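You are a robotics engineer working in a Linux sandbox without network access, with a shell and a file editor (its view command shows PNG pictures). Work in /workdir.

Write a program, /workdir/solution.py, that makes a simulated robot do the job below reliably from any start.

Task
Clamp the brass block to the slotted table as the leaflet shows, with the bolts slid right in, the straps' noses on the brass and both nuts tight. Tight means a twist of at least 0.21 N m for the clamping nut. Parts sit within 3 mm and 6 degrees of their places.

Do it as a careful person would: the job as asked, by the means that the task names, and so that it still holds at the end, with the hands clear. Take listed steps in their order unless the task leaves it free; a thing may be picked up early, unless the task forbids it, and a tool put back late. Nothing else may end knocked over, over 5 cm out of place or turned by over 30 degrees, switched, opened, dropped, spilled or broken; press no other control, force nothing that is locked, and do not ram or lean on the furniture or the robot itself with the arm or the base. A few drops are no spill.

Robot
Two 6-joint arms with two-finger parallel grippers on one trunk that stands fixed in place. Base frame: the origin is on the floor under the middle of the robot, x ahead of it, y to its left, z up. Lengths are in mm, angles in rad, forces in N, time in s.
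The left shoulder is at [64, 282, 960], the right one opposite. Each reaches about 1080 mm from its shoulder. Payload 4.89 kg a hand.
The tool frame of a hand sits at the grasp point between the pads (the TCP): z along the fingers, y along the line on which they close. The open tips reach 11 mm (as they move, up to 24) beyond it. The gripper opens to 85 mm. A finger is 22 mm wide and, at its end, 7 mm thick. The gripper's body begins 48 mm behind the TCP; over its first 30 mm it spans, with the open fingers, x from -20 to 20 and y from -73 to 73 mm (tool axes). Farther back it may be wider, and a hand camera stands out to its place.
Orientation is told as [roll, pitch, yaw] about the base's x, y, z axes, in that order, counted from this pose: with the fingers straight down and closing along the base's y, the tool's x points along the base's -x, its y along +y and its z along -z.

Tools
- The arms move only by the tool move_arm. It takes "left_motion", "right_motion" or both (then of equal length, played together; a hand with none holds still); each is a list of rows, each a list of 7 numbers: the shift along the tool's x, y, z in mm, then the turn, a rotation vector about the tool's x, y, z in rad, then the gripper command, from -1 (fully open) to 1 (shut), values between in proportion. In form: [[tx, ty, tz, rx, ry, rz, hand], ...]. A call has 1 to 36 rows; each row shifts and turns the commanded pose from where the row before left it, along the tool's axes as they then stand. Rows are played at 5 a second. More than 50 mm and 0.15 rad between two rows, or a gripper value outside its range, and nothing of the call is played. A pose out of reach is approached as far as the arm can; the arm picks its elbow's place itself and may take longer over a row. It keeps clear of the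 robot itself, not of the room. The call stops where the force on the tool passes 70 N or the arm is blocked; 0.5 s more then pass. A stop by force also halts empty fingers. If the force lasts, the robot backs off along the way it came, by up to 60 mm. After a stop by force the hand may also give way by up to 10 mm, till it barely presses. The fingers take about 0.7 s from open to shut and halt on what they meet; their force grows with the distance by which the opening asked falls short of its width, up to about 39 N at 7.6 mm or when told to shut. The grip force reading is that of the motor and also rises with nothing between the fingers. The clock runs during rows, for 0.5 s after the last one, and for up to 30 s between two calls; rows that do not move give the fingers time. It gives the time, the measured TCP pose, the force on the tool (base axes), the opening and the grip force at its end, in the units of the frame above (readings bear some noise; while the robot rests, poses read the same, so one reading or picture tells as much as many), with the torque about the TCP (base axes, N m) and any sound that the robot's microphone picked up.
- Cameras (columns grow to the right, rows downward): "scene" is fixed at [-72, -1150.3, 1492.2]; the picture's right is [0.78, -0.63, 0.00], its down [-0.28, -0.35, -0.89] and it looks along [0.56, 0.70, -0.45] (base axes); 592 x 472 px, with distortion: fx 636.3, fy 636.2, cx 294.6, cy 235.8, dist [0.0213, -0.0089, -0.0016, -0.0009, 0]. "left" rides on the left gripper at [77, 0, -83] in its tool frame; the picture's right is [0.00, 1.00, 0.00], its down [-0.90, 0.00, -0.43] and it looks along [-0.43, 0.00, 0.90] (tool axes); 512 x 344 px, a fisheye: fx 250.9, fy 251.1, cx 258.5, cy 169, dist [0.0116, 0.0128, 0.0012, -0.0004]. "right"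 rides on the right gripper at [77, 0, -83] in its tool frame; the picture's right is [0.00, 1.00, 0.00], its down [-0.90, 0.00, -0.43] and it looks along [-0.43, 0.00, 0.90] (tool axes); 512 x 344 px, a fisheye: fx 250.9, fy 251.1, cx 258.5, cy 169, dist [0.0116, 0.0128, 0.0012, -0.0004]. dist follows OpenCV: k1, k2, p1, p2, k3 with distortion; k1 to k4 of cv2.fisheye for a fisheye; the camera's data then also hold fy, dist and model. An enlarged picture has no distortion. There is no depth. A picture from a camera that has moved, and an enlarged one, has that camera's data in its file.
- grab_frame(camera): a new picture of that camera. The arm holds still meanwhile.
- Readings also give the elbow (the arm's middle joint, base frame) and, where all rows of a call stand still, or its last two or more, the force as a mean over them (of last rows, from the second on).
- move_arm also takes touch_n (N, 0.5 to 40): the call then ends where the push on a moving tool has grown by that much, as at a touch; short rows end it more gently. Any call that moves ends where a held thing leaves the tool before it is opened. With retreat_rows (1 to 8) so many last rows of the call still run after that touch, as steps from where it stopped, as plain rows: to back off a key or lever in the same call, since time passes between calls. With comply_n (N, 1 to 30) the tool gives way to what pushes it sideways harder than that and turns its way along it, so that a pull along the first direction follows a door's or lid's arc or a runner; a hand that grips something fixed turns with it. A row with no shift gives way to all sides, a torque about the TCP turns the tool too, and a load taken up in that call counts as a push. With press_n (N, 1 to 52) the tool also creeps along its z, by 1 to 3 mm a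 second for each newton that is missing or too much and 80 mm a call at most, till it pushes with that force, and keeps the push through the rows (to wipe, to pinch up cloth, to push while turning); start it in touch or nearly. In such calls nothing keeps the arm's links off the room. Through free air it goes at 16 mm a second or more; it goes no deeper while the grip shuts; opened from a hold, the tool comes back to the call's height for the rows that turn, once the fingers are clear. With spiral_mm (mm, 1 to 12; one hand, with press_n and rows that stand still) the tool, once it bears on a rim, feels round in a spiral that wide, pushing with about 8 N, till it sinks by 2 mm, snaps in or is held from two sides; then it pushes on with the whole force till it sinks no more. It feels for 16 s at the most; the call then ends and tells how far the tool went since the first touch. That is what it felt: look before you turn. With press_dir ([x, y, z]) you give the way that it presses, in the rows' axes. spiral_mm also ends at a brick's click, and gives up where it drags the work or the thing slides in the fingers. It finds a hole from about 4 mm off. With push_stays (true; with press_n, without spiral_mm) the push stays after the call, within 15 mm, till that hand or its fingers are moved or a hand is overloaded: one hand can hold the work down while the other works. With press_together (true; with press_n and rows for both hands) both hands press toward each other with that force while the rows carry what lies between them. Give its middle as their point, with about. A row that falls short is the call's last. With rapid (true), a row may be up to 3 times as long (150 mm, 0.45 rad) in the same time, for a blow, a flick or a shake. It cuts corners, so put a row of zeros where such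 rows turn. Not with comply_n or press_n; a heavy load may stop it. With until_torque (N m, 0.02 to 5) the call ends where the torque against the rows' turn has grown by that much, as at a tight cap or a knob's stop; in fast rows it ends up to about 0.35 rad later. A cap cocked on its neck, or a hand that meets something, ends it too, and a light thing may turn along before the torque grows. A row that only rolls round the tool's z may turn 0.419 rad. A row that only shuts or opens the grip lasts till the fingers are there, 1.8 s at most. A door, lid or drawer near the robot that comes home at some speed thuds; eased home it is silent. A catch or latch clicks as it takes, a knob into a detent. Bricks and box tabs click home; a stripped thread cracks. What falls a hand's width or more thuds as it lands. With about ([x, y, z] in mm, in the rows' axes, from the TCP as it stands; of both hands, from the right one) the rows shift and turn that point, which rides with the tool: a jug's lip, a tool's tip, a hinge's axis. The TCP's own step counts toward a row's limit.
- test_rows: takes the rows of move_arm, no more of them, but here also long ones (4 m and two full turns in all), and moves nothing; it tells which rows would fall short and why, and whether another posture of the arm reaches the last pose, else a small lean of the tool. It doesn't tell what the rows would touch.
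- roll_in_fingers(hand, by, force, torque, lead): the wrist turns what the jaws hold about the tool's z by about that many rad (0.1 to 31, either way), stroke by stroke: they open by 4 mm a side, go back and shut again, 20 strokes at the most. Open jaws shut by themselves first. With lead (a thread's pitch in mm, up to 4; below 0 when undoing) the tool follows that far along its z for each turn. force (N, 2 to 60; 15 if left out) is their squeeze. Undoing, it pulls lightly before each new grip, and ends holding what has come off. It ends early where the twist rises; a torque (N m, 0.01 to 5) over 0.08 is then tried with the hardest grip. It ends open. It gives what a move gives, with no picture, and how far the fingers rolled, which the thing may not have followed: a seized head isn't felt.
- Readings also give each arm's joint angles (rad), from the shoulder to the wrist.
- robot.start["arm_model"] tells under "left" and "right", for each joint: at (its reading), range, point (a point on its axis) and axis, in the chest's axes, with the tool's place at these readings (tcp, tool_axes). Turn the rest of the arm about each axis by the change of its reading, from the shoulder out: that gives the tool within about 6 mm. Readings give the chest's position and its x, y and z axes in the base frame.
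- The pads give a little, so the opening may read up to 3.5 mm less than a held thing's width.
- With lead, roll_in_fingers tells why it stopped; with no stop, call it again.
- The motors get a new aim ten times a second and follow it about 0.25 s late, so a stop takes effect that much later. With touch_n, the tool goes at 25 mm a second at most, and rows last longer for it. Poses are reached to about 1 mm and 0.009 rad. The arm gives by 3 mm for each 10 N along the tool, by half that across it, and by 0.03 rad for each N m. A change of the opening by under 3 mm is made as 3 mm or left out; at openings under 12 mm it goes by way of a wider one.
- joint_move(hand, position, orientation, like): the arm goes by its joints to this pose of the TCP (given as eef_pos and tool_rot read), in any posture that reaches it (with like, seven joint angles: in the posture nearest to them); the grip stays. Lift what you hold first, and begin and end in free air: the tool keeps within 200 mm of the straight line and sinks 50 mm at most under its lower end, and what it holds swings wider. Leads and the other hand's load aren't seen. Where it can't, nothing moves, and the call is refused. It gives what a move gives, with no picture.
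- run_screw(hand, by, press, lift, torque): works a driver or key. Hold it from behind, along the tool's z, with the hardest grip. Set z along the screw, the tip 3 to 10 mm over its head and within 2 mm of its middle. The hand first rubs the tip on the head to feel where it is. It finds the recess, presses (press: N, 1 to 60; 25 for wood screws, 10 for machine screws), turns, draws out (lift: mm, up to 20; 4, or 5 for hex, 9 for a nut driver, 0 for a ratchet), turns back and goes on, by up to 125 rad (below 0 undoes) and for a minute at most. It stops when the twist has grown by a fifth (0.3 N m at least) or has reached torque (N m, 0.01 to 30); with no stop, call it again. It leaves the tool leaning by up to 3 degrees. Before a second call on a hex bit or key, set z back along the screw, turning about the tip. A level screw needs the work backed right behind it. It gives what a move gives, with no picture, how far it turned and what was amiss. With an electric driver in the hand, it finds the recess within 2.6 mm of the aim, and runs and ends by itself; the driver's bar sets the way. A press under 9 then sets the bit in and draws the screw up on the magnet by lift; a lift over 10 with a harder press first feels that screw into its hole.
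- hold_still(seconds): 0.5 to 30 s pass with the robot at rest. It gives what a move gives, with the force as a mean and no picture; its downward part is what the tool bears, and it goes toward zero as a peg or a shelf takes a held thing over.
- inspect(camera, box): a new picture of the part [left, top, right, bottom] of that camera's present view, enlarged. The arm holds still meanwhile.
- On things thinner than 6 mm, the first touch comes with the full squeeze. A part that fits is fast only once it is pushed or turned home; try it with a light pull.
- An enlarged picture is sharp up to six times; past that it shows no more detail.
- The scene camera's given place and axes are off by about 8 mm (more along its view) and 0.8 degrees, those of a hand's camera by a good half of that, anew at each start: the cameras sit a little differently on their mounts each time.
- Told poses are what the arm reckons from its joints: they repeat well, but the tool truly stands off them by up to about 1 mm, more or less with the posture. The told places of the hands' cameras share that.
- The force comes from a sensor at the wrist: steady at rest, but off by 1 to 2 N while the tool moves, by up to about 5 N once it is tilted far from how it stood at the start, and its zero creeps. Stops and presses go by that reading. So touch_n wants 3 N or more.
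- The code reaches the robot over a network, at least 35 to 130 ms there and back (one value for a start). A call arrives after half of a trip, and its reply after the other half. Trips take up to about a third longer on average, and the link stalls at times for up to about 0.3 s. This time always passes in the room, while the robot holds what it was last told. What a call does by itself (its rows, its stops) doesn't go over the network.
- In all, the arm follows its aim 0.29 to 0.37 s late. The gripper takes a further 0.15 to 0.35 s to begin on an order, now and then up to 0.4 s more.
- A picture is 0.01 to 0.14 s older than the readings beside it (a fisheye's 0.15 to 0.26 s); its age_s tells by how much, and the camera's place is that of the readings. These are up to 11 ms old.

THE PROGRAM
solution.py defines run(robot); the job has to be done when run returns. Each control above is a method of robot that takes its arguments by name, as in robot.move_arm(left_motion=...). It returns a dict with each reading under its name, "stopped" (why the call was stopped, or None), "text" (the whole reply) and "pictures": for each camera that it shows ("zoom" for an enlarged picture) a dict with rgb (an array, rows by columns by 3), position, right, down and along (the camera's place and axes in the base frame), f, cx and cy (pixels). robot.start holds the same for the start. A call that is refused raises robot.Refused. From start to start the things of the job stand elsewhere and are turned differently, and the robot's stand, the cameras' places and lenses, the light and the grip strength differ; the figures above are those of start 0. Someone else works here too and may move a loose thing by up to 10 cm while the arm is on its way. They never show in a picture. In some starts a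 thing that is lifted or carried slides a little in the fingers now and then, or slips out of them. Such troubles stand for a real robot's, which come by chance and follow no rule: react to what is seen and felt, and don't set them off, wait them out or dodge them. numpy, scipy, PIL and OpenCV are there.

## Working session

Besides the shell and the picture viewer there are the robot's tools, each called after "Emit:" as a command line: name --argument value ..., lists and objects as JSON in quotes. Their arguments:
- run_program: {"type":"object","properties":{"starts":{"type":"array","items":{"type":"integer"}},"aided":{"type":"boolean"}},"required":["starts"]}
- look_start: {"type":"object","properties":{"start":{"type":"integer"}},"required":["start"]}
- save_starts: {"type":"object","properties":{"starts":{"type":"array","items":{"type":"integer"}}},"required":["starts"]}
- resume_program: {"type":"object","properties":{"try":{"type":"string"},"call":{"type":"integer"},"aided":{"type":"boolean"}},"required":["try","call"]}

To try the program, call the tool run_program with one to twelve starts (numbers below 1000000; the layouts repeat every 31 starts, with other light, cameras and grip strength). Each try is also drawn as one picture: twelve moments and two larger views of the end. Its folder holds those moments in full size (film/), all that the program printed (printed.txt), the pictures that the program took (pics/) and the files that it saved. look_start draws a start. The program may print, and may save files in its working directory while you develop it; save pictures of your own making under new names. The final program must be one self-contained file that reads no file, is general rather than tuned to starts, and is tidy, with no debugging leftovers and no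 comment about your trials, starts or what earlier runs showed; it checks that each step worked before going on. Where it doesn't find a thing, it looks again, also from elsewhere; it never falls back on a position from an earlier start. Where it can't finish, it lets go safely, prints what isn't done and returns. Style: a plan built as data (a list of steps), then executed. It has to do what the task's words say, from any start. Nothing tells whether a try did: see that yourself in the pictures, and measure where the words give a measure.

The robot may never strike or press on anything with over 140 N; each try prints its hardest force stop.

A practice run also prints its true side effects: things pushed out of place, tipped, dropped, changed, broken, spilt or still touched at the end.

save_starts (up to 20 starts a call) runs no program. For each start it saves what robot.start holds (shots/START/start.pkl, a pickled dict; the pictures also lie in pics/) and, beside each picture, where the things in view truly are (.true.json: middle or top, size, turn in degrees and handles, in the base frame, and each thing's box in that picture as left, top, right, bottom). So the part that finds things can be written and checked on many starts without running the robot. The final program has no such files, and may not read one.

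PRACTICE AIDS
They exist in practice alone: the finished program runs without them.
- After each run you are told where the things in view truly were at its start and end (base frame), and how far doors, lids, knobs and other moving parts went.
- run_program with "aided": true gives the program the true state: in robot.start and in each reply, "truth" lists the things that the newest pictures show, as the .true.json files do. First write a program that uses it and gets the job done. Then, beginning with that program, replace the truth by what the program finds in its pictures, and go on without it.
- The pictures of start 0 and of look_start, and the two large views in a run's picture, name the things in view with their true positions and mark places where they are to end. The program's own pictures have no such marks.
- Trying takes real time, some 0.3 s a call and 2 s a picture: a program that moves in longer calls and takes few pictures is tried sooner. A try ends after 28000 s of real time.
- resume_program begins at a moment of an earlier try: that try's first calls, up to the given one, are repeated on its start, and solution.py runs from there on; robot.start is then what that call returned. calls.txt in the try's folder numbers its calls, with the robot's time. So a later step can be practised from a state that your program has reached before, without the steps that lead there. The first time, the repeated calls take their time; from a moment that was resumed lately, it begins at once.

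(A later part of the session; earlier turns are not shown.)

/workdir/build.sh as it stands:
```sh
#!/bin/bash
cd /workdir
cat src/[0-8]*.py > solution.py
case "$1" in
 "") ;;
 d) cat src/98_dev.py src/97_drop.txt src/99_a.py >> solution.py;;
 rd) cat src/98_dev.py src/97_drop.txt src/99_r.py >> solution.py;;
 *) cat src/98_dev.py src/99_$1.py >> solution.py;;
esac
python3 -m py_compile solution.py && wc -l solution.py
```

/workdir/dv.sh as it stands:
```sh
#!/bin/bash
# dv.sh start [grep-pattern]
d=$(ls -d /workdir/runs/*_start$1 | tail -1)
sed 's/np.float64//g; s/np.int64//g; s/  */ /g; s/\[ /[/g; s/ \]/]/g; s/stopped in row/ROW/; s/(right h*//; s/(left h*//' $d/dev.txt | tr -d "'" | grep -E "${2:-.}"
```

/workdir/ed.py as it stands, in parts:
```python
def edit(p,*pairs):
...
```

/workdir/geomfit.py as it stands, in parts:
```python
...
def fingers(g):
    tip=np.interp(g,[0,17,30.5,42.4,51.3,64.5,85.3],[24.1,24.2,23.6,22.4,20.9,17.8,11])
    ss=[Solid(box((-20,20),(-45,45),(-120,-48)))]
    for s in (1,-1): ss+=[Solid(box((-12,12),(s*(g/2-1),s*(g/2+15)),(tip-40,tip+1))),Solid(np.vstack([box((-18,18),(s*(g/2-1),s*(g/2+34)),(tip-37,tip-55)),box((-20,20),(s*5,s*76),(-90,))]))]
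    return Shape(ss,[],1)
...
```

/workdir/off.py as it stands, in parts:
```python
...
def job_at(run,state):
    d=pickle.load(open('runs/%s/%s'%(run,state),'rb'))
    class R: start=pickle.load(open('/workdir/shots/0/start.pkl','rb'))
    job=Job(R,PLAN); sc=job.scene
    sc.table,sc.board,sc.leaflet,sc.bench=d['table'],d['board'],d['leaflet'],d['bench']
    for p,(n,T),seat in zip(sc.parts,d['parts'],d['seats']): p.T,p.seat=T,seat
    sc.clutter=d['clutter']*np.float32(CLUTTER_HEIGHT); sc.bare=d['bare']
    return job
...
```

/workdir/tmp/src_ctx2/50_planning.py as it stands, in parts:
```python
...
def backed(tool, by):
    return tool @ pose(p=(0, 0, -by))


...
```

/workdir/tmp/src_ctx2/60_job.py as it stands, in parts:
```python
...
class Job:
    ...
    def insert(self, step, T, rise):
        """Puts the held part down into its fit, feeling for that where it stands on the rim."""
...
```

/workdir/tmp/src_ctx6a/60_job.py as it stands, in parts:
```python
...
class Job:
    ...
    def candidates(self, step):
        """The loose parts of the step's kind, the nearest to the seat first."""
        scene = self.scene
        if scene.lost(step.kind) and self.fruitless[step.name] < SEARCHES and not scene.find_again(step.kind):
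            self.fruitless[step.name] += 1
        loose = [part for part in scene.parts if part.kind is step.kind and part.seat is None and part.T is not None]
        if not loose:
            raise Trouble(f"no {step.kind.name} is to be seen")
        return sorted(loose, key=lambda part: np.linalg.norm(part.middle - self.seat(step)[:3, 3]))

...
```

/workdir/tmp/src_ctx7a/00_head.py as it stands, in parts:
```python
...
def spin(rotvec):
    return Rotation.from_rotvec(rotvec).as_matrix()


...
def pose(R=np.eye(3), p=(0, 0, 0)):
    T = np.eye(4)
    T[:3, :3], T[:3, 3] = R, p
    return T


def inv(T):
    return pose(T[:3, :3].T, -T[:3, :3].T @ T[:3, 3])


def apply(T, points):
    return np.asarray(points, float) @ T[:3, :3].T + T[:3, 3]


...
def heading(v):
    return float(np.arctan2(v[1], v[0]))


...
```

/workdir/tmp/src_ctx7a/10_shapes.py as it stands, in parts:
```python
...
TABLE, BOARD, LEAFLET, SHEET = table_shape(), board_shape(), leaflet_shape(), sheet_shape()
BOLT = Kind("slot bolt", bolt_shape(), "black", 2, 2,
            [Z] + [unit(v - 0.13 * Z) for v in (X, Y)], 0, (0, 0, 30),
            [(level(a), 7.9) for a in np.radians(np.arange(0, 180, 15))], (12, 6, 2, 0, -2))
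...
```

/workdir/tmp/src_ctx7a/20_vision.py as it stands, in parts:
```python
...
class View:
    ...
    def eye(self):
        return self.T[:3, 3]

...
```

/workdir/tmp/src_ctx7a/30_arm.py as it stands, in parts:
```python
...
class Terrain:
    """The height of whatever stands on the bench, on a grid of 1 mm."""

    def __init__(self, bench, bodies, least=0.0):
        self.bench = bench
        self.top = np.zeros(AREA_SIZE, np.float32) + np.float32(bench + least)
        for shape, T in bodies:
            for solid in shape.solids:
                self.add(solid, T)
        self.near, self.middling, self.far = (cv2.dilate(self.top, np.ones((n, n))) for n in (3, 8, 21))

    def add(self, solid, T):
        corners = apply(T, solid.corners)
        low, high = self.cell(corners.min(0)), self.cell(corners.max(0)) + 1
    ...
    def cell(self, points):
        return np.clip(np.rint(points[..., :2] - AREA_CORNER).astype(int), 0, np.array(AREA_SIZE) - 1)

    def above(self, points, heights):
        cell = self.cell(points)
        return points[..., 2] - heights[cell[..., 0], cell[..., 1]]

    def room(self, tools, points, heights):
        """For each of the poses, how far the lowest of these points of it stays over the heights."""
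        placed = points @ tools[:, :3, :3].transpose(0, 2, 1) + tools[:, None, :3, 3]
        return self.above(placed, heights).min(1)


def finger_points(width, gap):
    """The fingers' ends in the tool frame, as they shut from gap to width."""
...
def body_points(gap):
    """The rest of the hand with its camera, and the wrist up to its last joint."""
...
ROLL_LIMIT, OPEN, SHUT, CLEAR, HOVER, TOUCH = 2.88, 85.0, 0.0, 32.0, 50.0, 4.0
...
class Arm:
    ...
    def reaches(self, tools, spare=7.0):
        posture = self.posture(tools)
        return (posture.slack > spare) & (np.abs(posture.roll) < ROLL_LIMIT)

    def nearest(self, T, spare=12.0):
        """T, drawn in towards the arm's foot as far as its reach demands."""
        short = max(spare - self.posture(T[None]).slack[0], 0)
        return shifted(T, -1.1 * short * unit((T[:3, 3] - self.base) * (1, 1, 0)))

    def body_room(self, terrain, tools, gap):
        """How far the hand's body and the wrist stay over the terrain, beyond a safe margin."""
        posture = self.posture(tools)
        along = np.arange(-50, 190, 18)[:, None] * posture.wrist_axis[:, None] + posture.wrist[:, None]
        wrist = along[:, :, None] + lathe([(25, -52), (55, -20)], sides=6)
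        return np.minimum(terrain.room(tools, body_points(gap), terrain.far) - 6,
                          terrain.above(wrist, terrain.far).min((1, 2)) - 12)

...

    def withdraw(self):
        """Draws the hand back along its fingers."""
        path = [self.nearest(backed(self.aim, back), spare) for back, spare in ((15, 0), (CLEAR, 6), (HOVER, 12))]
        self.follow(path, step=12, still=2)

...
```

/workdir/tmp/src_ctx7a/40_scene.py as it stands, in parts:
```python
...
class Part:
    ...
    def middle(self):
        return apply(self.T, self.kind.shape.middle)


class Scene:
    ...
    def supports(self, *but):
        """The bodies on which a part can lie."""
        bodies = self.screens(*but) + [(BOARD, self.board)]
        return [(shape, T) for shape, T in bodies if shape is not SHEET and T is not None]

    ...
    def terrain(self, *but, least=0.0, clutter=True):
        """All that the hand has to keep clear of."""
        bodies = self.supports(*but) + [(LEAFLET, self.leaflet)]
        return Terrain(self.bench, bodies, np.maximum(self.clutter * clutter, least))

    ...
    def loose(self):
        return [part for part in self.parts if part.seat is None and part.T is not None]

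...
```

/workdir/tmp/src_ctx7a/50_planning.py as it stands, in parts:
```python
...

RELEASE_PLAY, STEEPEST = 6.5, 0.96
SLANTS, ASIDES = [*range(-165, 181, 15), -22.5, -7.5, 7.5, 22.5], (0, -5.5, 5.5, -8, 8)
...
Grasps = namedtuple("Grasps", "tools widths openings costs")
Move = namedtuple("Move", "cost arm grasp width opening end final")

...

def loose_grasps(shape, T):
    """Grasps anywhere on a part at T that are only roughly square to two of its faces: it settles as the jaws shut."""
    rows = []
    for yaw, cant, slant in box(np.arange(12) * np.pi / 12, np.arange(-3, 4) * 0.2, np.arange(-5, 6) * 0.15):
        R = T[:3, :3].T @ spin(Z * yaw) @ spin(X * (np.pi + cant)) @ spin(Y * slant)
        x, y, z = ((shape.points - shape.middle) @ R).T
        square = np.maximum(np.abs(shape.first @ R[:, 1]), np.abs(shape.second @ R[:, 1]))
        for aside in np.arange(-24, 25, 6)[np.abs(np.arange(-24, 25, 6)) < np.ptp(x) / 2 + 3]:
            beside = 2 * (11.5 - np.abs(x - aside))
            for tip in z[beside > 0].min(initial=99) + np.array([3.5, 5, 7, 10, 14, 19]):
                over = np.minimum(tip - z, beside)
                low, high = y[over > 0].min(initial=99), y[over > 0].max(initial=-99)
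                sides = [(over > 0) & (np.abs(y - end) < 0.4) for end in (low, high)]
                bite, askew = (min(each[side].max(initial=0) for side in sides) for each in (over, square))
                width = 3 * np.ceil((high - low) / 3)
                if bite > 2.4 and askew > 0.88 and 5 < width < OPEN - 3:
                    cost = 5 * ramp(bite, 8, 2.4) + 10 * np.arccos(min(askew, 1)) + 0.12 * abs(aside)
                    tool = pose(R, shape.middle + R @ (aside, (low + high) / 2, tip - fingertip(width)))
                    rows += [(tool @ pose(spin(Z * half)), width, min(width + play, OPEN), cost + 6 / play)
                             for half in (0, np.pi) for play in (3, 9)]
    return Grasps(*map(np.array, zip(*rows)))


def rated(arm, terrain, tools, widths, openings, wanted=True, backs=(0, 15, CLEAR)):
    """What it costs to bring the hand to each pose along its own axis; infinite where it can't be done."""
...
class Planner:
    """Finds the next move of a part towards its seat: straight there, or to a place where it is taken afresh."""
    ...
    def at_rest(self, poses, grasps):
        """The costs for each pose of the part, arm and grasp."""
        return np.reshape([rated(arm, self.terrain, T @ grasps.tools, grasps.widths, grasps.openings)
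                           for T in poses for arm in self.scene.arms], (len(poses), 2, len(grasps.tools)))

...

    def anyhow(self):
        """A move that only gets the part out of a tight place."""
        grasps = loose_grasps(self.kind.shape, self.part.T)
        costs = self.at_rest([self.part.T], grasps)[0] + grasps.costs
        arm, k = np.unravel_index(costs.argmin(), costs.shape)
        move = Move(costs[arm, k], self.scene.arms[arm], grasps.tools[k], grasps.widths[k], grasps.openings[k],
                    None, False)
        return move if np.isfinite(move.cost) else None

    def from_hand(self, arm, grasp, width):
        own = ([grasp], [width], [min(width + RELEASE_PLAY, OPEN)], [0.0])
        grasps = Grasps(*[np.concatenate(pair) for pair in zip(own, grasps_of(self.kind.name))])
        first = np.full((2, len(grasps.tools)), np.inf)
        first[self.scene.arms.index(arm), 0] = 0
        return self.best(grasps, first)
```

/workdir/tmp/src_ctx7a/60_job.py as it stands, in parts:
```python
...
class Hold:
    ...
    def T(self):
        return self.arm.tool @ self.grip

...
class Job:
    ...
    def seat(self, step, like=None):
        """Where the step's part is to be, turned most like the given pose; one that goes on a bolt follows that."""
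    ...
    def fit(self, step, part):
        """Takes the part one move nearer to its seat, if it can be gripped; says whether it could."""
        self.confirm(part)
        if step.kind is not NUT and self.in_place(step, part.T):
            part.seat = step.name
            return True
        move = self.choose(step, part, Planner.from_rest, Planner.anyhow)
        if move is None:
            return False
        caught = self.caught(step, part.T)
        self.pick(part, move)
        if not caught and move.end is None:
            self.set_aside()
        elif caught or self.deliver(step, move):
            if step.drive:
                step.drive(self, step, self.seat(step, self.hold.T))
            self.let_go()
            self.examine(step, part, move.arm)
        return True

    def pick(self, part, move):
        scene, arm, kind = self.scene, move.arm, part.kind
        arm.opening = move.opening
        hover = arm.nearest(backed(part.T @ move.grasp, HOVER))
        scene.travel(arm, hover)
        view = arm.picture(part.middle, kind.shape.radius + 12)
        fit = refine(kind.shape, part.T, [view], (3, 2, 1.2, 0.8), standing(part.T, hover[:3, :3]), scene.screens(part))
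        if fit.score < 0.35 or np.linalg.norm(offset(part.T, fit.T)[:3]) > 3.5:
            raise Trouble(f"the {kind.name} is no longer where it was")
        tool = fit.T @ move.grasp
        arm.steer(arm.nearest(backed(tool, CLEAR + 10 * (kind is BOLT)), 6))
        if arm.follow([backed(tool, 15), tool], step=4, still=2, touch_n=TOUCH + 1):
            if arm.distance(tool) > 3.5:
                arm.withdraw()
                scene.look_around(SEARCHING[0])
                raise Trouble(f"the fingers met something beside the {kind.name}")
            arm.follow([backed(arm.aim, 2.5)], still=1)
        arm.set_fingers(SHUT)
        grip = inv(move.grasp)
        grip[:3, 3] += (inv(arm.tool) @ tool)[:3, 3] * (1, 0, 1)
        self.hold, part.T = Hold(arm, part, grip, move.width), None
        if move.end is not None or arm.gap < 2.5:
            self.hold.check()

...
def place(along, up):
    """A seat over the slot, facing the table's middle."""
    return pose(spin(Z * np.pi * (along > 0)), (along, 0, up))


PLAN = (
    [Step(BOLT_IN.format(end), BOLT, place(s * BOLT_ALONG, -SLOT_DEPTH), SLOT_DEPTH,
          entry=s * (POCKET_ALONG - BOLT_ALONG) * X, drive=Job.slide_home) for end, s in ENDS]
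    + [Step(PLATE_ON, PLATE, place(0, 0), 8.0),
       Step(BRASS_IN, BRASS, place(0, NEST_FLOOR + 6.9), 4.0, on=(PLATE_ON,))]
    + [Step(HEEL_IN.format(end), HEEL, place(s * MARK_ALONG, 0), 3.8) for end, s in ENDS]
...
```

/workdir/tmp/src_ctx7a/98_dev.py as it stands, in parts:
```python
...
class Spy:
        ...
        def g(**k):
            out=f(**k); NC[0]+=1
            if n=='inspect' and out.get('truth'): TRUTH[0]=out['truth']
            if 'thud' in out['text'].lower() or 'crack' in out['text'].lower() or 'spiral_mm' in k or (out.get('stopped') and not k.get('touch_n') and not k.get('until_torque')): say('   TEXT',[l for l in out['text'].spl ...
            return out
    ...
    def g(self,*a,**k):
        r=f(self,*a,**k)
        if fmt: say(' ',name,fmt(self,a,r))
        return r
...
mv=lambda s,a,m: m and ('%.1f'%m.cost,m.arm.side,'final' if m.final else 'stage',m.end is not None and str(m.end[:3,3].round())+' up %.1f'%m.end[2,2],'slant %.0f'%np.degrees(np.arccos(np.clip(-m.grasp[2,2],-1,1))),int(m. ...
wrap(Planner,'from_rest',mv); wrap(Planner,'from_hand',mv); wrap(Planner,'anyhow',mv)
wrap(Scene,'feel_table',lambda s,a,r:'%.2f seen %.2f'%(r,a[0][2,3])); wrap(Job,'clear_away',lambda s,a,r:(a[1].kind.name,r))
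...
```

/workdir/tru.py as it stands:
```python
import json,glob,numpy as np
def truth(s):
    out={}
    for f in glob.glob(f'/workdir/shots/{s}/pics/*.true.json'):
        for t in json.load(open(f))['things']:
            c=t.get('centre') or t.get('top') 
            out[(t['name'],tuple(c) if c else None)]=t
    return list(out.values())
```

View /workdir/tmp/v.png

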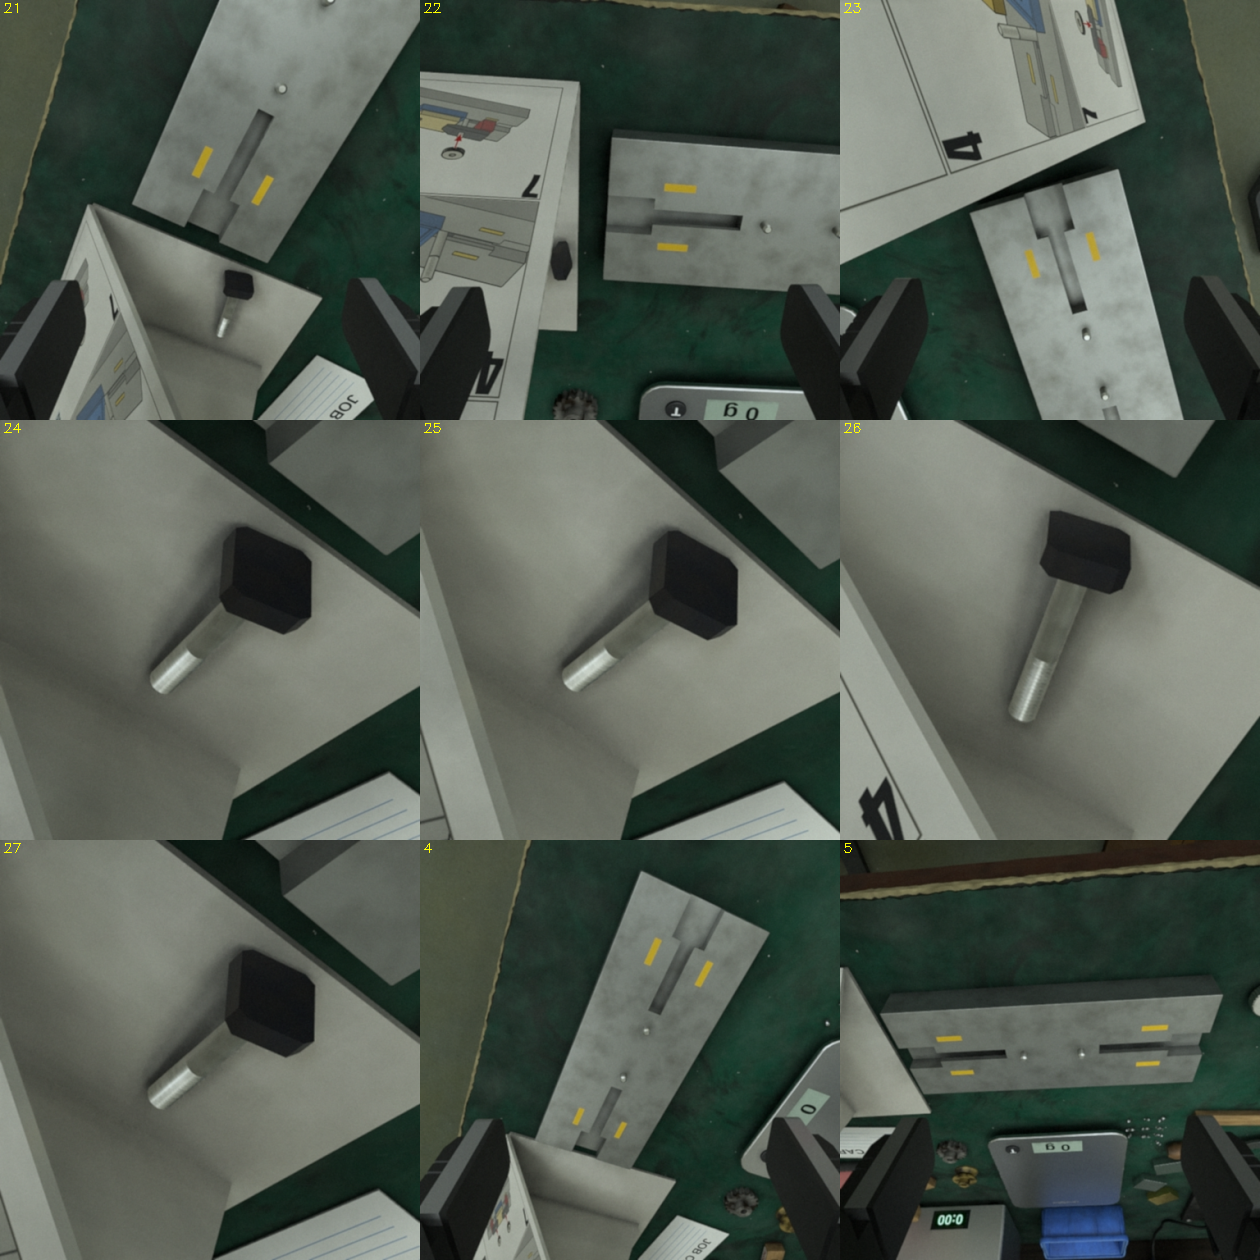

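```bash
cd /workdir; cat ed.py; cat src/99_r.py; cat > tmp/e1.py <<'E'
import sys; sys.path.insert(0,'/workdir')
from ed import edit
edit('30_arm.py',
('''    """The height of whatever stands on the bench, on a grid of 1 mm."""

    def __init__(self, bench, bodies, least=0.0):
        self.bench = bench
''','''    """The height of whatever stands on the bench, on a grid of 1 mm, and the bodies that overhang it."""

    def __init__(self, bench, bodies, least=0.0, overhanging=()):
        self.bench, self.overhanging = bench, overhanging
'''),
('''        return points[..., 2] - heights[cell[..., 0], cell[..., 1]]
''','''        under = [shape.outside(apply(inv(T), points)) - 4 for shape, T in self.overhanging]
        return functools.reduce(np.minimum, under, points[..., 2] - heights[cell[..., 0], cell[..., 1]])
'''),
('''    def withdraw(self):
        """Draws the hand back along its fingers."""
        path = [self.nearest(backed(self.aim, back), spare) for back, spare in ((15, 0), (CLEAR, 6), (HOVER, 12))]
''','''    def withdraw(self, by=HOVER):
        """Draws the hand back along its fingers."""
        path = [self.nearest(backed(self.aim, back), spare) for back, spare in ((15, 0), (CLEAR, 6), (by, 12))]
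'''))
edit('50_planning.py',
('RELEASE_PLAY, STEEPEST = 6.5, 0.96','RELEASE_PLAY, STEEPEST, LONG_RUN_UP, LEAFLET_FOOT = 6.5, 0.96, 135, 3.0'),
('''Move = namedtuple("Move", "cost arm grasp width opening end final")''',
'''# end is where the part is taken to, final whether that is its seat, run_up from how far the hand comes straight
Move = namedtuple("Move", "cost arm grasp width opening end final run_up", defaults=(None, False, HOVER))'''),
(('    def anyhow(self):','    def from_hand('),
'''    def cheapest(self, grasps, costs):
        costs = costs + grasps.costs
        arm, k = np.unravel_index(costs.argmin(), costs.shape)
        move = Move(costs[arm, k], self.scene.arms[arm], grasps.tools[k], grasps.widths[k], grasps.openings[k])
        return move if np.isfinite(move.cost) else None

    def anyhow(self):
        """A move that only gets the part out of a tight place."""
        grasps = loose_grasps(self.kind.shape, self.part.T)
        return self.cheapest(grasps, self.at_rest([self.part.T], grasps)[0])

    def from_under_leaflet(self):
        """The same with the hand slanting into the open end of the leaflet's stand."""
        scene, grasps = self.scene, loose_grasps(self.kind.shape, self.part.T)
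        niche = Terrain(scene.bench, scene.supports(self.part), LEAFLET_FOOT, [(SHEET, scene.leaflet)])
        tools, outside = self.part.T @ grasps.tools, backed(self.part.T @ grasps.tools, LONG_RUN_UP)
        clear = self.terrain.room(outside, finger_points(0, OPEN), self.terrain.far) > 10
        costs = [rated(arm, niche, tools, grasps.widths, grasps.openings,
                       clear & (arm.body_room(self.terrain, outside, OPEN) > 0), range(0, LONG_RUN_UP, 15))
                 for arm in scene.arms]
        move = self.cheapest(grasps, np.array(costs))
        return move and move._replace(run_up=LONG_RUN_UP)

'''))
edit('60_job.py',
('Planner.from_rest, Planner.anyhow)','Planner.from_rest, Planner.anyhow, Planner.from_under_leaflet)'),
('backed(part.T @ move.grasp, HOVER))','backed(part.T @ move.grasp, move.run_up))'),
('''                arm.withdraw()
                scene.look_around''','''                arm.withdraw(move.run_up)
                scene.look_around'''),
('''        if move.end is not None or arm.gap < 2.5:
''','''        if move.run_up > HOVER:
            arm.withdraw(move.run_up)
        if move.end is not None or arm.gap < 2.5:
'''))
E
python3 tmp/e1.py; sed -i "s/wrap(Planner,'anyhow',mv)/wrap(Planner,'anyhow',mv); wrap(Planner,'from_under_leaflet',mv)/" src/98_dev.py
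cat > t21.py <<'E'
from off import *
job=job_at('039_start41','state165.pkl'); sc=job.scene
print(sc.leaflet[:3,3], heading(sc.leaflet[:3,0]))
part=[p for p in sc.loose() if p.kind is BOLT][0]; step=PLAN[1]
T0=part.T.copy()
for dx,dy,yaw in [(0,0,0),(0,-10,0),(-40,0,0),(-70,0,0),(40,0,0),(0,-25,1.2),(0,-40,1.5),(-40,-25,1.5),(0,-50,3.1),(-40,-60,3.1)]:
    part.T=pose(spin(Z*yaw)@T0[:3,:3],T0[:3,3]+(dx,dy,0)); t=time.time()
    m=Planner(sc,part,step,job.seat(step),False).from_under_leaflet()
    print(dx,dy,yaw,part.middle.round(),'%.1fs'%(time.time()-t),m and (round(m.cost,1),m.arm.side,m.width,m.opening,(part.T@m.grasp)[:3,2].round(2),(part.T@m.grasp)[:3,0].round(2),m.grasp[:3,3].round()))
E
python3 t21.py
```

```text
def edit(p,*pairs):
    p='/workdir/src/'+p; s=open(p).read()
    for a,b in pairs:
        if isinstance(a,tuple):
            i=s.index(a[0]); j=s.index(a[1],i) if a[1] else len(s); s=s[:i]+b+s[j:]
        else:
            assert s.count(a)==1,(p,a,s.count(a)); s=s.replace(a,b)
    open(p,'w').write(s)
def run(robot):
    import json
    run_,state_=json.load(open('/workdir/tmp/resume.json'))[:2]
    job=resumed(robot,run_,state_); sc=job.scene
    for a in sc.arms:
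        if a.distance(a.aim)>4: a.aim=a.tool
    try:
        try: job.carry_out()
        except Trouble as t: print('GAVE UP',t)
        job.finish(); print([s.name for s in PLAN if not job.part_of(s.name)],job.amiss)
    except Exception: traceback.print_exc(file=OUT); OUT.flush(); print('CRASH')
    finally: dump(sc)
[ 652.85 -415.27  779.82] -0.0005160431724269926
0 0 0 [ 780. -451.  791.] 3.2s (np.float64(5.1), 'right', np.float64(24.0), np.float64(33.0), array([ 0.  , -0.56, -0.83]), array([ 0.  ,  0.83, -0.56]), array([ 0., 24., -1.]))
0 -10 0 [ 780. -461.  791.] 3.3s (np.float64(6.5), 'right', np.float64(24.0), np.float64(33.0), array([ 0.  , -0.56, -0.83]), array([ 0.  ,  0.83, -0.56]), array([  2.,  16., -10.]))
-40 0 0 [ 740. -451.  791.] 3.2s None
-70 0 0 [ 710. -451.  791.] 3.2s None
40 0 0 [ 820. -451.  791.] 3.1s (np.float64(3.6), 'right', np.float64(24.0), np.float64(33.0), array([ 0.15, -0.55, -0.83]), array([-0.21,  0.8 , -0.56]), array([-0., 24., -0.]))
0 -25 1.2 [ 803. -452.  791.] 2.9s (np.float64(8.9), 'right', np.float64(9.0), np.float64(18.0), array([-0.  , -0.56, -0.83]), array([ 0.  ,  0.83, -0.56]), array([21., 23., -1.]))
0 -40 1.5 [ 803. -458.  791.] 2.8s None
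-40 -25 1.5 [ 763. -443.  791.] 2.9s None
0 -50 3.1 [ 769. -443.  791.] 2.8s None
-40 -60 3.1 [ 729. -453.  791.] 2.8s None
```

Emit:
save_starts --starts '[41,34]'

```text
shots/41: start.pkl, pics/000_scene.true.json, pics/000_right.true.json, pics/000_left.true.json
shots/34: start.pkl, pics/000_scene.true.json, pics/000_right.true.json, pics/000_left.true.json
```

```bash
cd /workdir; cat > t22.py <<'E'
from off import *
job=job_at('039_start41','state165.pkl'); sc=job.scene
part=[p for p in sc.loose() if p.kind is BOLT][0]; step=PLAN[1]
T0=part.T.copy(); arm=sc.arms[0]
for dx,dy,yaw in [(-40,0,0),(-70,0,0),(0,-40,1.5),(-40,-25,1.5),(0,-50,3.1),(-40,-60,3.1)]:
    part.T=pose(spin(Z*yaw)@T0[:3,:3],T0[:3,3]+(dx,dy,0))
    P=Planner(sc,part,step,job.seat(step),False); g=loose_grasps(BOLT.shape,part.T)
    niche = Terrain(sc.bench, sc.supports(part), LEAFLET_FOOT, [(SHEET, sc.leaflet)]); gr=Terrain(sc.bench, sc.supports(part), LEAFLET_FOOT)
    tools=part.T@g.tools; out=backed(tools,LONG_RUN_UP)
    a=P.terrain.room(out,finger_points(0,OPEN),P.terrain.far)>10; b=arm.body_room(P.terrain,out,OPEN)>0
    a2=P.terrain.room(out,finger_points(0,40),P.terrain.far)>10; b2=arm.body_room(P.terrain,out,40)>0
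    c=np.isfinite(rated(arm,gr,tools,g.widths,g.openings)); d=np.isfinite(rated(arm,niche,tools,g.widths,g.openings,True,(0,)));e=np.isfinite(rated(arm,niche,tools,g.widths,g.openings,True,range(0,135,15)))
    print(dx,dy,yaw,len(tools),'ground',c.sum(),'niche0',d.sum(),'all backs',e.sum(),'&fingers out',(e&a).sum(),(e&a2).sum(),'&body out',(e&b).sum(),(e&b2).sum())
E
python3 t22.py
```

```text
-40 0 0 19052 ground 3916 niche0 0 all backs 0 &fingers out 0 0 &body out 0 0
-70 0 0 19052 ground 4116 niche0 0 all backs 0 &fingers out 0 0 &body out 0 0
0 -40 1.5 17004 ground 2767 niche0 0 all backs 0 &fingers out 0 0 &body out 0 0
-40 -25 1.5 17004 ground 2717 niche0 0 all backs 0 &fingers out 0 0 &body out 0 0
0 -50 3.1 17604 ground 3358 niche0 0 all backs 0 &fingers out 0 0 &body out 0 0
-40 -60 3.1 17604 ground 3607 niche0 0 all backs 0 &fingers out 0 0 &body out 0 0
```

```bash
cd /workdir; cat > tmp/e1.py <<'E'
import sys; sys.path.insert(0,'/workdir')
from ed import edit
edit('50_planning.py',
('''def loose_grasps(shape, T):
    """Grasps anywhere on a part at T that are only roughly square to two of its faces: it settles as the jaws shut."""
''','''def loose_grasps(shape, T, tilt=np.eye(3)):
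    """Grasps anywhere on a part at T that are only roughly square to two of its faces: it settles as the jaws shut.
    They come from all round the vertical, once that has been turned by tilt."""
'''),
('R = T[:3, :3].T @ spin(Z * yaw)','R = T[:3, :3].T @ tilt @ spin(Z * yaw)'),
('''        scene, grasps = self.scene, loose_grasps(self.kind.shape, self.part.T)
''','''        scene = self.scene
        grasps = loose_grasps(self.kind.shape, self.part.T, spin(-0.6 * scene.leaflet[:3, 0]))
'''))
E
python3 tmp/e1.py; python3 t21.py; sed -i 's/^from off import \*/from off import *\nimport lib; lib.STEEPEST=float(sys.argv[1]) if len(sys.argv)>1 else .96/' t21.py; python3 t21.py 1.2
```

```text
[ 652.85 -415.27  779.82] -0.0005160431724269926
0 0 0 [ 780. -451.  791.] 2.7s (np.float64(5.1), 'right', np.float64(24.0), np.float64(33.0), array([-0.  , -0.56, -0.83]), array([-0.  ,  0.83, -0.56]), array([ 0., 24., -1.]))
0 -10 0 [ 780. -461.  791.] 2.7s (np.float64(6.5), 'right', np.float64(24.0), np.float64(33.0), array([-0.  , -0.56, -0.83]), array([-0.  ,  0.83, -0.56]), array([  2.,  16., -10.]))
-40 0 0 [ 740. -451.  791.] 2.8s None
-70 0 0 [ 710. -451.  791.] 2.4s None
40 0 0 [ 820. -451.  791.] 2.7s (np.float64(4.7), 'right', np.float64(24.0), np.float64(33.0), array([ 0.23, -0.62, -0.75]), array([-0.23,  0.71, -0.66]), array([-1., 21., -5.]))
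0 -25 1.2 [ 803. -452.  791.] 2.6s (np.float64(8.9), 'right', np.float64(9.0), np.float64(18.0), array([-0.  , -0.56, -0.83]), array([-0.  ,  0.83, -0.56]), array([21., 23., -1.]))
0 -40 1.5 [ 803. -458.  791.] 2.5s None
-40 -25 1.5 [ 763. -443.  791.] 2.6s None
0 -50 3.1 [ 769. -443.  791.] 2.6s None
-40 -60 3.1 [ 729. -453.  791.] 2.6s None
[ 652.85 -415.27  779.82] -0.0005160431724269926
0 0 0 [ 780. -451.  791.] 2.7s (np.float64(5.1), 'right', np.float64(24.0), np.float64(33.0), array([-0.  , -0.56, -0.83]), array([-0.  ,  0.83, -0.56]), array([ 0., 24., -1.]))
0 -10 0 [ 780. -461.  791.] 2.7s (np.float64(6.5), 'right', np.float64(24.0), np.float64(33.0), array([-0.  , -0.56, -0.83]), array([-0.  ,  0.83, -0.56]), array([  2.,  16., -10.]))
-40 0 0 [ 740. -451.  791.] 2.8s None
-70 0 0 [ 710. -451.  791.] 2.8s None
40 0 0 [ 820. -451.  791.] 2.8s (np.float64(4.7), 'right', np.float64(24.0), np.float64(33.0), array([ 0.23, -0.62, -0.75]), array([-0.23,  0.71, -0.66]), array([-1., 21., -5.]))
0 -25 1.2 [ 803. -452.  791.] 2.6s (np.float64(8.9), 'right', np.float64(9.0), np.float64(18.0), array([-0.  , -0.56, -0.83]), array([-0.  ,  0.83, -0.56]), array([21., 23., -1.]))
0 -40 1.5 [ 803. -458.  791.] 2.6s None
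-40 -25 1.5 [ 763. -443.  791.] 2.6s None
0 -50 3.1 [ 769. -443.  791.] 2.6s None
-40 -60 3.1 [ 729. -453.  791.] 2.6s None
```

```bash
cd /workdir; cat > t22.py <<'E'
from off import *
job=job_at('039_start41','state165.pkl'); sc=job.scene
part=[p for p in sc.loose() if p.kind is BOLT][0]; step=PLAN[1]
T0=part.T.copy()
for arm in sc.arms:
  for dx,dy,yaw in [(-40,0,0),(0,-40,1.5),(-40,-25,1.5),(0,-50,3.1)]:
    part.T=pose(spin(Z*yaw)@T0[:3,:3],T0[:3,3]+(dx,dy,0))
    g=loose_grasps(BOLT.shape,part.T,spin(-.6*X))
    gr=Terrain(sc.bench, sc.supports(part), LEAFLET_FOOT); far=Terrain(0,[],0,[(SHEET,sc.leaflet)])
    tools=part.T@g.tools; lean=np.arccos(-tools[:,2,2])
    reach=arm.reaches(tools); fg=gr.room(tools,finger_points(8,20),gr.near)>.8; bg=arm.body_room(gr,tools,24)>0
    hs=far.room(tools,body_points(24),far.far)>6; ws=arm.body_room(far,tools,24)>0
    print(arm.side,dx,dy,yaw,len(tools),'reach',reach.sum(),'fg',(reach&fg).sum(),'bg',(reach&fg&bg).sum(),'| hand-sheet',hs.sum(),'with wrist',ws.sum(),'&reach',(ws&reach).sum(),'&fg',(ws&reach&fg).sum(),'&bg',(ws&reach&bg).sum(),'all',(ws&reach&fg&bg).sum(), lean[hs].min() if hs.any() else None)
E
python3 t22.py
```

```text
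right -40 0 0 21860 reach 20796 fg 4496 bg 2788 | hand-sheet 7472 with wrist 3780 &reach 3466 &fg 328 &bg 0 all 0 0.5897159465289816
right 0 -40 1.5 18380 reach 14236 fg 2812 bg 2344 | hand-sheet 7448 with wrist 1890 &reach 596 &fg 12 &bg 0 all 0 0.3492795218440844
right -40 -25 1.5 18380 reach 14772 fg 2894 bg 2338 | hand-sheet 6750 with wrist 1614 &reach 858 &fg 20 &bg 2 all 0 0.40000000000000535
right 0 -50 3.1 19996 reach 18276 fg 3308 bg 2638 | hand-sheet 6754 with wrist 2412 &reach 2040 &fg 58 &bg 2 all 0 0.4500000000000052
left -40 0 0 21860 reach 686 fg 48 bg 0 | hand-sheet 7472 with wrist 7454 &reach 256 &fg 0 &bg 0 all 0 0.5897159465289816
left 0 -40 1.5 18380 reach 0 fg 0 bg 0 | hand-sheet 7448 with wrist 7420 &reach 0 &fg 0 &bg 0 all 0 0.3492795218440844
left -40 -25 1.5 18380 reach 0 fg 0 bg 0 | hand-sheet 6750 with wrist 6746 &reach 0 &fg 0 &bg 0 all 0 0.40000000000000535
left 0 -50 3.1 19996 reach 0 fg 0 bg 0 | hand-sheet 6754 with wrist 6646 &reach 0 &fg 0 &bg 0 all 0 0.4500000000000052
```

```bash
cd /workdir; cat > tmp/e1.py <<'E'
import sys; sys.path.insert(0,'/workdir')
from ed import edit
edit('50_planning.py',
('''def loose_grasps(shape, T, tilt=np.eye(3)):
    """Grasps anywhere on a part at T that are only roughly square to two of its faces: it settles as the jaws shut.
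    They come from all round the vertical, once that has been turned by tilt."""
''','''def loose_grasps(shape, T):
    """Grasps anywhere on a part at T that are only roughly square to two of its faces: it settles as the jaws shut."""
'''),
('R = T[:3, :3].T @ tilt @ spin(Z * yaw)','R = T[:3, :3].T @ spin(Z * yaw)'),
('''        scene = self.scene
        grasps = loose_grasps(self.kind.shape, self.part.T, spin(-0.6 * scene.leaflet[:3, 0]))
''','''        scene, grasps = self.scene, loose_grasps(self.kind.shape, self.part.T)
'''))
E
python3 tmp/e1.py; echo '["039_start41","state153.pkl"]' > tmp/resume.json; ./build.sh r
```

```text
2251 solution.py
```

Emit:
resume_program --try "039_start41" --call 153 --aided true

```text
start 41: the program ran to its end; ended at 1781 s after 814 calls; force stops 0; side effects: none; picture: runs/041_start41/film.png
truly, at the start (base frame, mm): slotted table middle [734.0, -267.0, 797.0], turned -91.0 degrees; nest plate middle [800.0, 260.0, 796.0], turned 5.0 degrees; brass block middle [684.0, 228.0, 796.0], turned -86.0 degrees; slot bolt middle [745.0, 52.0, 818.0], turned -86.0 degrees; heel block middle [864.0, 95.0, 790.0], turned -7.0 degrees; strap clamp middle [703.0, 138.0, 794.0], turned 94.0 degrees; slot bolt middle [744.0, -26.0, 818.0], turned 103.0 degrees; heel block middle [789.0, -24.0, 804.0], turned -53.0 degrees; strap clamp middle [774.0, 134.0, 794.0], turned -86.0 degrees; clamping nut middle [648.0, 21.0, 792.0], turned -38.0 degrees; clamping nut middle [708.0, -91.0, 786.0], turned -61.0 degrees; clamp set board middle [740.0, 114.0, 787.0], turned -86.0 degrees; brass bar middle [945.0, 196.0, 791.0], turned 86.0 degrees; aluminium bar middle [945.0, 239.0, 791.0], turned 87.0 degrees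; bar tray middle [945.0, 197.0, 785.0], turned -90.0 degrees; t-handle key middle [795.0, 484.0, 784.0], turned -35.0 degrees
truly, at the end (base frame, mm): slotted table middle [734.0, -267.0, 797.0], turned -91.0 degrees; nest plate middle [734.0, -267.0, 813.0], turned -91.0 degrees; brass block middle [734.0, -267.0, 824.0], turned -91.0 degrees; slot bolt middle [734.0, -317.0, 824.0], turned -89.0 degrees; heel block middle [735.0, -184.0, 817.0], turned 89.0 degrees; strap clamp middle [734.0, -212.0, 836.0], turned 91.0 degrees; slot bolt middle [734.0, -216.0, 824.0], turned -89.0 degrees; heel block middle [733.0, -348.0, 817.0], turned -91.0 degrees; strap clamp middle [733.0, -322.0, 836.0], turned -91.0 degrees; clamping nut middle [734.0, -217.0, 847.0], turned -71.0 degrees; clamping nut middle [734.0, -317.0, 847.0], turned -160.0 degrees; large screwdriver middle [744.0, 542.0, 792.0], turned -112.0 degrees; leaflet middle [750.0, -625.0, 913.0], turned -90.0 degrees; tailstock handwheel middle [726.0, 662.0, 883.0], turned to -0.0 degrees (shut 0.0, open 360.0); feed handwheel middle [662.0, 679.0, 815.0], turned to 0.0 degrees (shut 0.0, open 360.0); small screwdriver middle [739.0, 606.0, 786.0], turned -128.0 degrees
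truly, parts that move: tailstock handwheel turns from 0 (shut) to 360 (open) degrees: -0 at the start, -0 to -0 on the way, -0 at the end; feed handwheel turns from 0 (shut) to 360 (open) degrees: 0 at the start, 0 to 0 on the way, 0 at the end; drill lever turns from 0 (shut) to 72 (open) degrees: -0 at the start, -0 to -0 on the way, -0 at the end; drill switch turns from 0 (shut) to 24 (open) degrees: 0 at the start, 0 to 0 on the way, 0 at the end; digital scale tare button slides from 0 (shut) to 2 (open) mm: -0 at the start, -0 to -0 on the way, -0 at the end; table clamp screw turns from 0 (shut) to 360 (open) degrees: 0 at the start, 0 to 0 on the way, 0 at the end
[] []
```

```bash
cd /workdir; ./dv.sh 41 | sed -n 1,45p | cut -c1-170; ./dv.sh 34 '^(==|!!| from_| any| study| found| clear| lower)' | grep -A14 'DEVDROP strap' | cut -c1-170
```

```text
== slide the second bolt in call 0 t 328.8
 resting v0 0.78/0.65 at [774.53 -422.61 794.38] moved [-0. 0. 0.] [-0.01 -0. 0.]
 study slot v0 [0.8, 0.78] 2s OK [780.5 -451.2 790.4] [-0. 0.99 -0.13] true [0. 1. 1.]
 from_rest None
 from_rest None
 anyhow None
 anyhow None
 from_under_leaflet (5.1, right, stage, False, slant 131, 24, 33)
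 pick v4 0.78/0.67 at [774.3 -422.8 794.52] moved [-0.23 -0.2 0.14] [-0. 0.04 0.06]
 #17 r 3 miss [-0.78 0.93 -0.78] [2 -1 -7] z 852.8 F [-0.4 0.2 1.2] gap 32.8
 #18 r 3 miss [-0.07 0.15 -0.17] [3 -2 -7] z 853.9 F [-0.6 -0.3 0.7] gap 32.8
 #19 r 13 {touch_n: 5.0} miss [0.11 -0.77 -0.12] [1 -1 1] z 818.5 F [-1. 0.1 1.] gap 32.4
 #20 r 1 miss [0.11 -0.67 -0.02] [1 -1 1] z 818.6 F [-0.9 0.3 0.9] gap 22.4
 #23 r 2 miss [-0.59 -1.06 -0.25] [1 -1 1] z 929.8 F [-0.7 -0.7 0.3] gap 22.4
 #24 r 2 miss [-0.59 -1.16 -0.15] [1 -1 1] z 929.9 F [-0.9 -0.3 0.2] gap 22.4
 #26 r 36 {touch_n: 4.0} ROW 35 miss [-1.9 -1.93 -0.03] [0 3 6] z 824.8 F [-1. 0. 2.] gap 22.4
 #27 r 1 miss [-1.9 -1.93 -0.03] [0 3 6] z 824.8 F [-0.9 0. 1.4] gap 31.2
== slide the second bolt in call 29 t 391.1
 resting v5 0.72/0.50 at [722.84 36.52 800.43] moved [0.07 0.07 0.01] [-0.5 0.15 -0.05]
 study slot v5 [0.78, 0.76] 2s OK [728.9 7.9 796.7] [-0.01 0.99 -0.13] true [0. 1. 0.]
 from_rest (13.1, left, stage, [711. -3. 800.] up -0.1, slant 90, 7, 21)
 pick v9 0.84/0.60 at [723.24 37.22 800.51] moved [0.39 0.7 0.07] [0.01 -0.03 0.27]
 #46 l 4 miss [-0.25 -0.03 0.34] [-2 1 -2] z 856.7 F [0. 0.7 -0.2] gap 22.4
 #47 l 3 miss [-0.49 -0.17 0.69] [3 -3 7] z 856.7 F [-0.4 0.1 -0.2] gap 22.4
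 #48 l 3 miss [-0.14 0.5 0.23] [1 -2 5] z 855.9 F [-0.5 0.2 -0.1] gap 22.4
 #49 l 13 {touch_n: 5.0} miss [0.2 0.1 -0.6] [-2 1 -2] z 814.1 F [0.6 -0.9 0.1] gap 22.4
 #50 l 1 miss [0.2 0.1 -0.3] [-2 1 -2] z 814.4 F [0.4 -0.4 0.6] gap 7.6
 measure v10 0.83/0.78 at [711.68 -3.06 849.81] moved [-0.12 -0.09 0.09] [-0.25 0.2 0.09]
 measure [30.15 0.06 17.68]
 #55 l 11 {touch_n: 6.0} miss [1.09 0.78 -0.81] [3 2 -2] z 820.4 F [1. 0.1 0.3] gap 7.6
 #56 l 4 miss [1.09 0.78 -1.01] [2 3 -2] z 820.2 F [0.8 0.3 0.] gap 7.6
 #57 l 3 miss [0.49 0.06 -0.91] [-2 1 -5] z 821.3 F [1.2 1.1 -0.4] gap 7.6
 #58 l 3 miss [0.08 0.54 -0.72] [2 4 -7] z 821.4 F [0.2 -0.2 -0.4] gap 7.6
 #59 l 7 {touch_n: 4.0} ROW 6  miss [-0.31 0.38 0.05] [1 3 -2] z 814.5 F [0.2 0.7 0.4] gap 7.6
 lower over 0.30
 #60 l 1 miss [-0.31 0.38 0.05] [1 3 -2] z 814.5 F [0.2 0.5 -0.1] gap 14.4
== slide the second bolt in call 62 t 469.7
 resting v11 0.75/0.62 at [710.64 -3.66 800.43] moved [0.02 0.01 0.] [0.06 -0.06 0.01]
 study slot v11 [0.75, 0.8] 2s OK [725.4 21.6 796.5] [0. 0.99 -0.13] true [1. 0. 0.]
 from_rest (8.1, left, stage, [726. 22. 789.] up 1.0, slant 45, 7, 21)
 pick v15 0.78/0.45 at [710.46 -2.84 799.63] moved [-0.18 0.82 -0.8] [0.06 0.1 0.09]
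 #80 l 4 miss [-0.23 0.69 -0.37] [1 -1 -2] z 836.2 F [1.7 1.5 -1.3] gap 21.6
 #81 l 3 miss [0.03 0.59 0.36] [3 -2 4] z 837.3 F [1. 1.8 -1.2] gap 21.6
 #82 l 3 miss [0.4 0.68 -0.01] [-2 3 2] z 836.2 F [1.8 1.7 -1.5] gap 21.6
 #83 l 13 {touch_n: 5.0} ROW 13 miss [0.48 0.04 -0.1] [-5 5 -2] z 812.2 F [0.9 2.5 -1.3] gap 21.6
!! DEVDROP strap clamp [897. -131. 890.]
!! TROUBLE dev drop call 805
 found 0 v168-170 2s st880,-136/-0.0
 study strap v171 [0.84, 0.83] 2s OK [880.8 -136.7 818.4] [-0. 1. 0.] true [-1. 1. -0.]
== lay the second strap on call 844 t 1761.8
 study strap v181 [0.8, 0.8] 2s OK [880.6 -136.7 818.4] [0. 1. 0.] true [-1. 1. -0.]
 from_rest (19.8, right, stage, [813. -94. 792.] up 0.0, slant 90, 10, 17)
 lower over -0.63
== lay the second strap on call 874 t 1824.1
 study strap v187 [0.73, 0.76] 2s OK [813.9 -87.5 792.4] [-0. 1. -0.] true [-1. 0. -0.]
 from_rest (14.4, left, stage, [862. 136. 827.] up 0.0, slant 90, 10, 24)
 from_hand (11.9, left, stage, [862. 136. 827.] up 0.0, slant 90, 10, 16)
 lower over 3.51
!! TROUBLE something is in the way of setting the strap clamp down call 904
== lay the second strap on call 930 t 1962.7
```

```bash
cd /workdir; ./build.sh a
```

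```text
2243 solution.py
```

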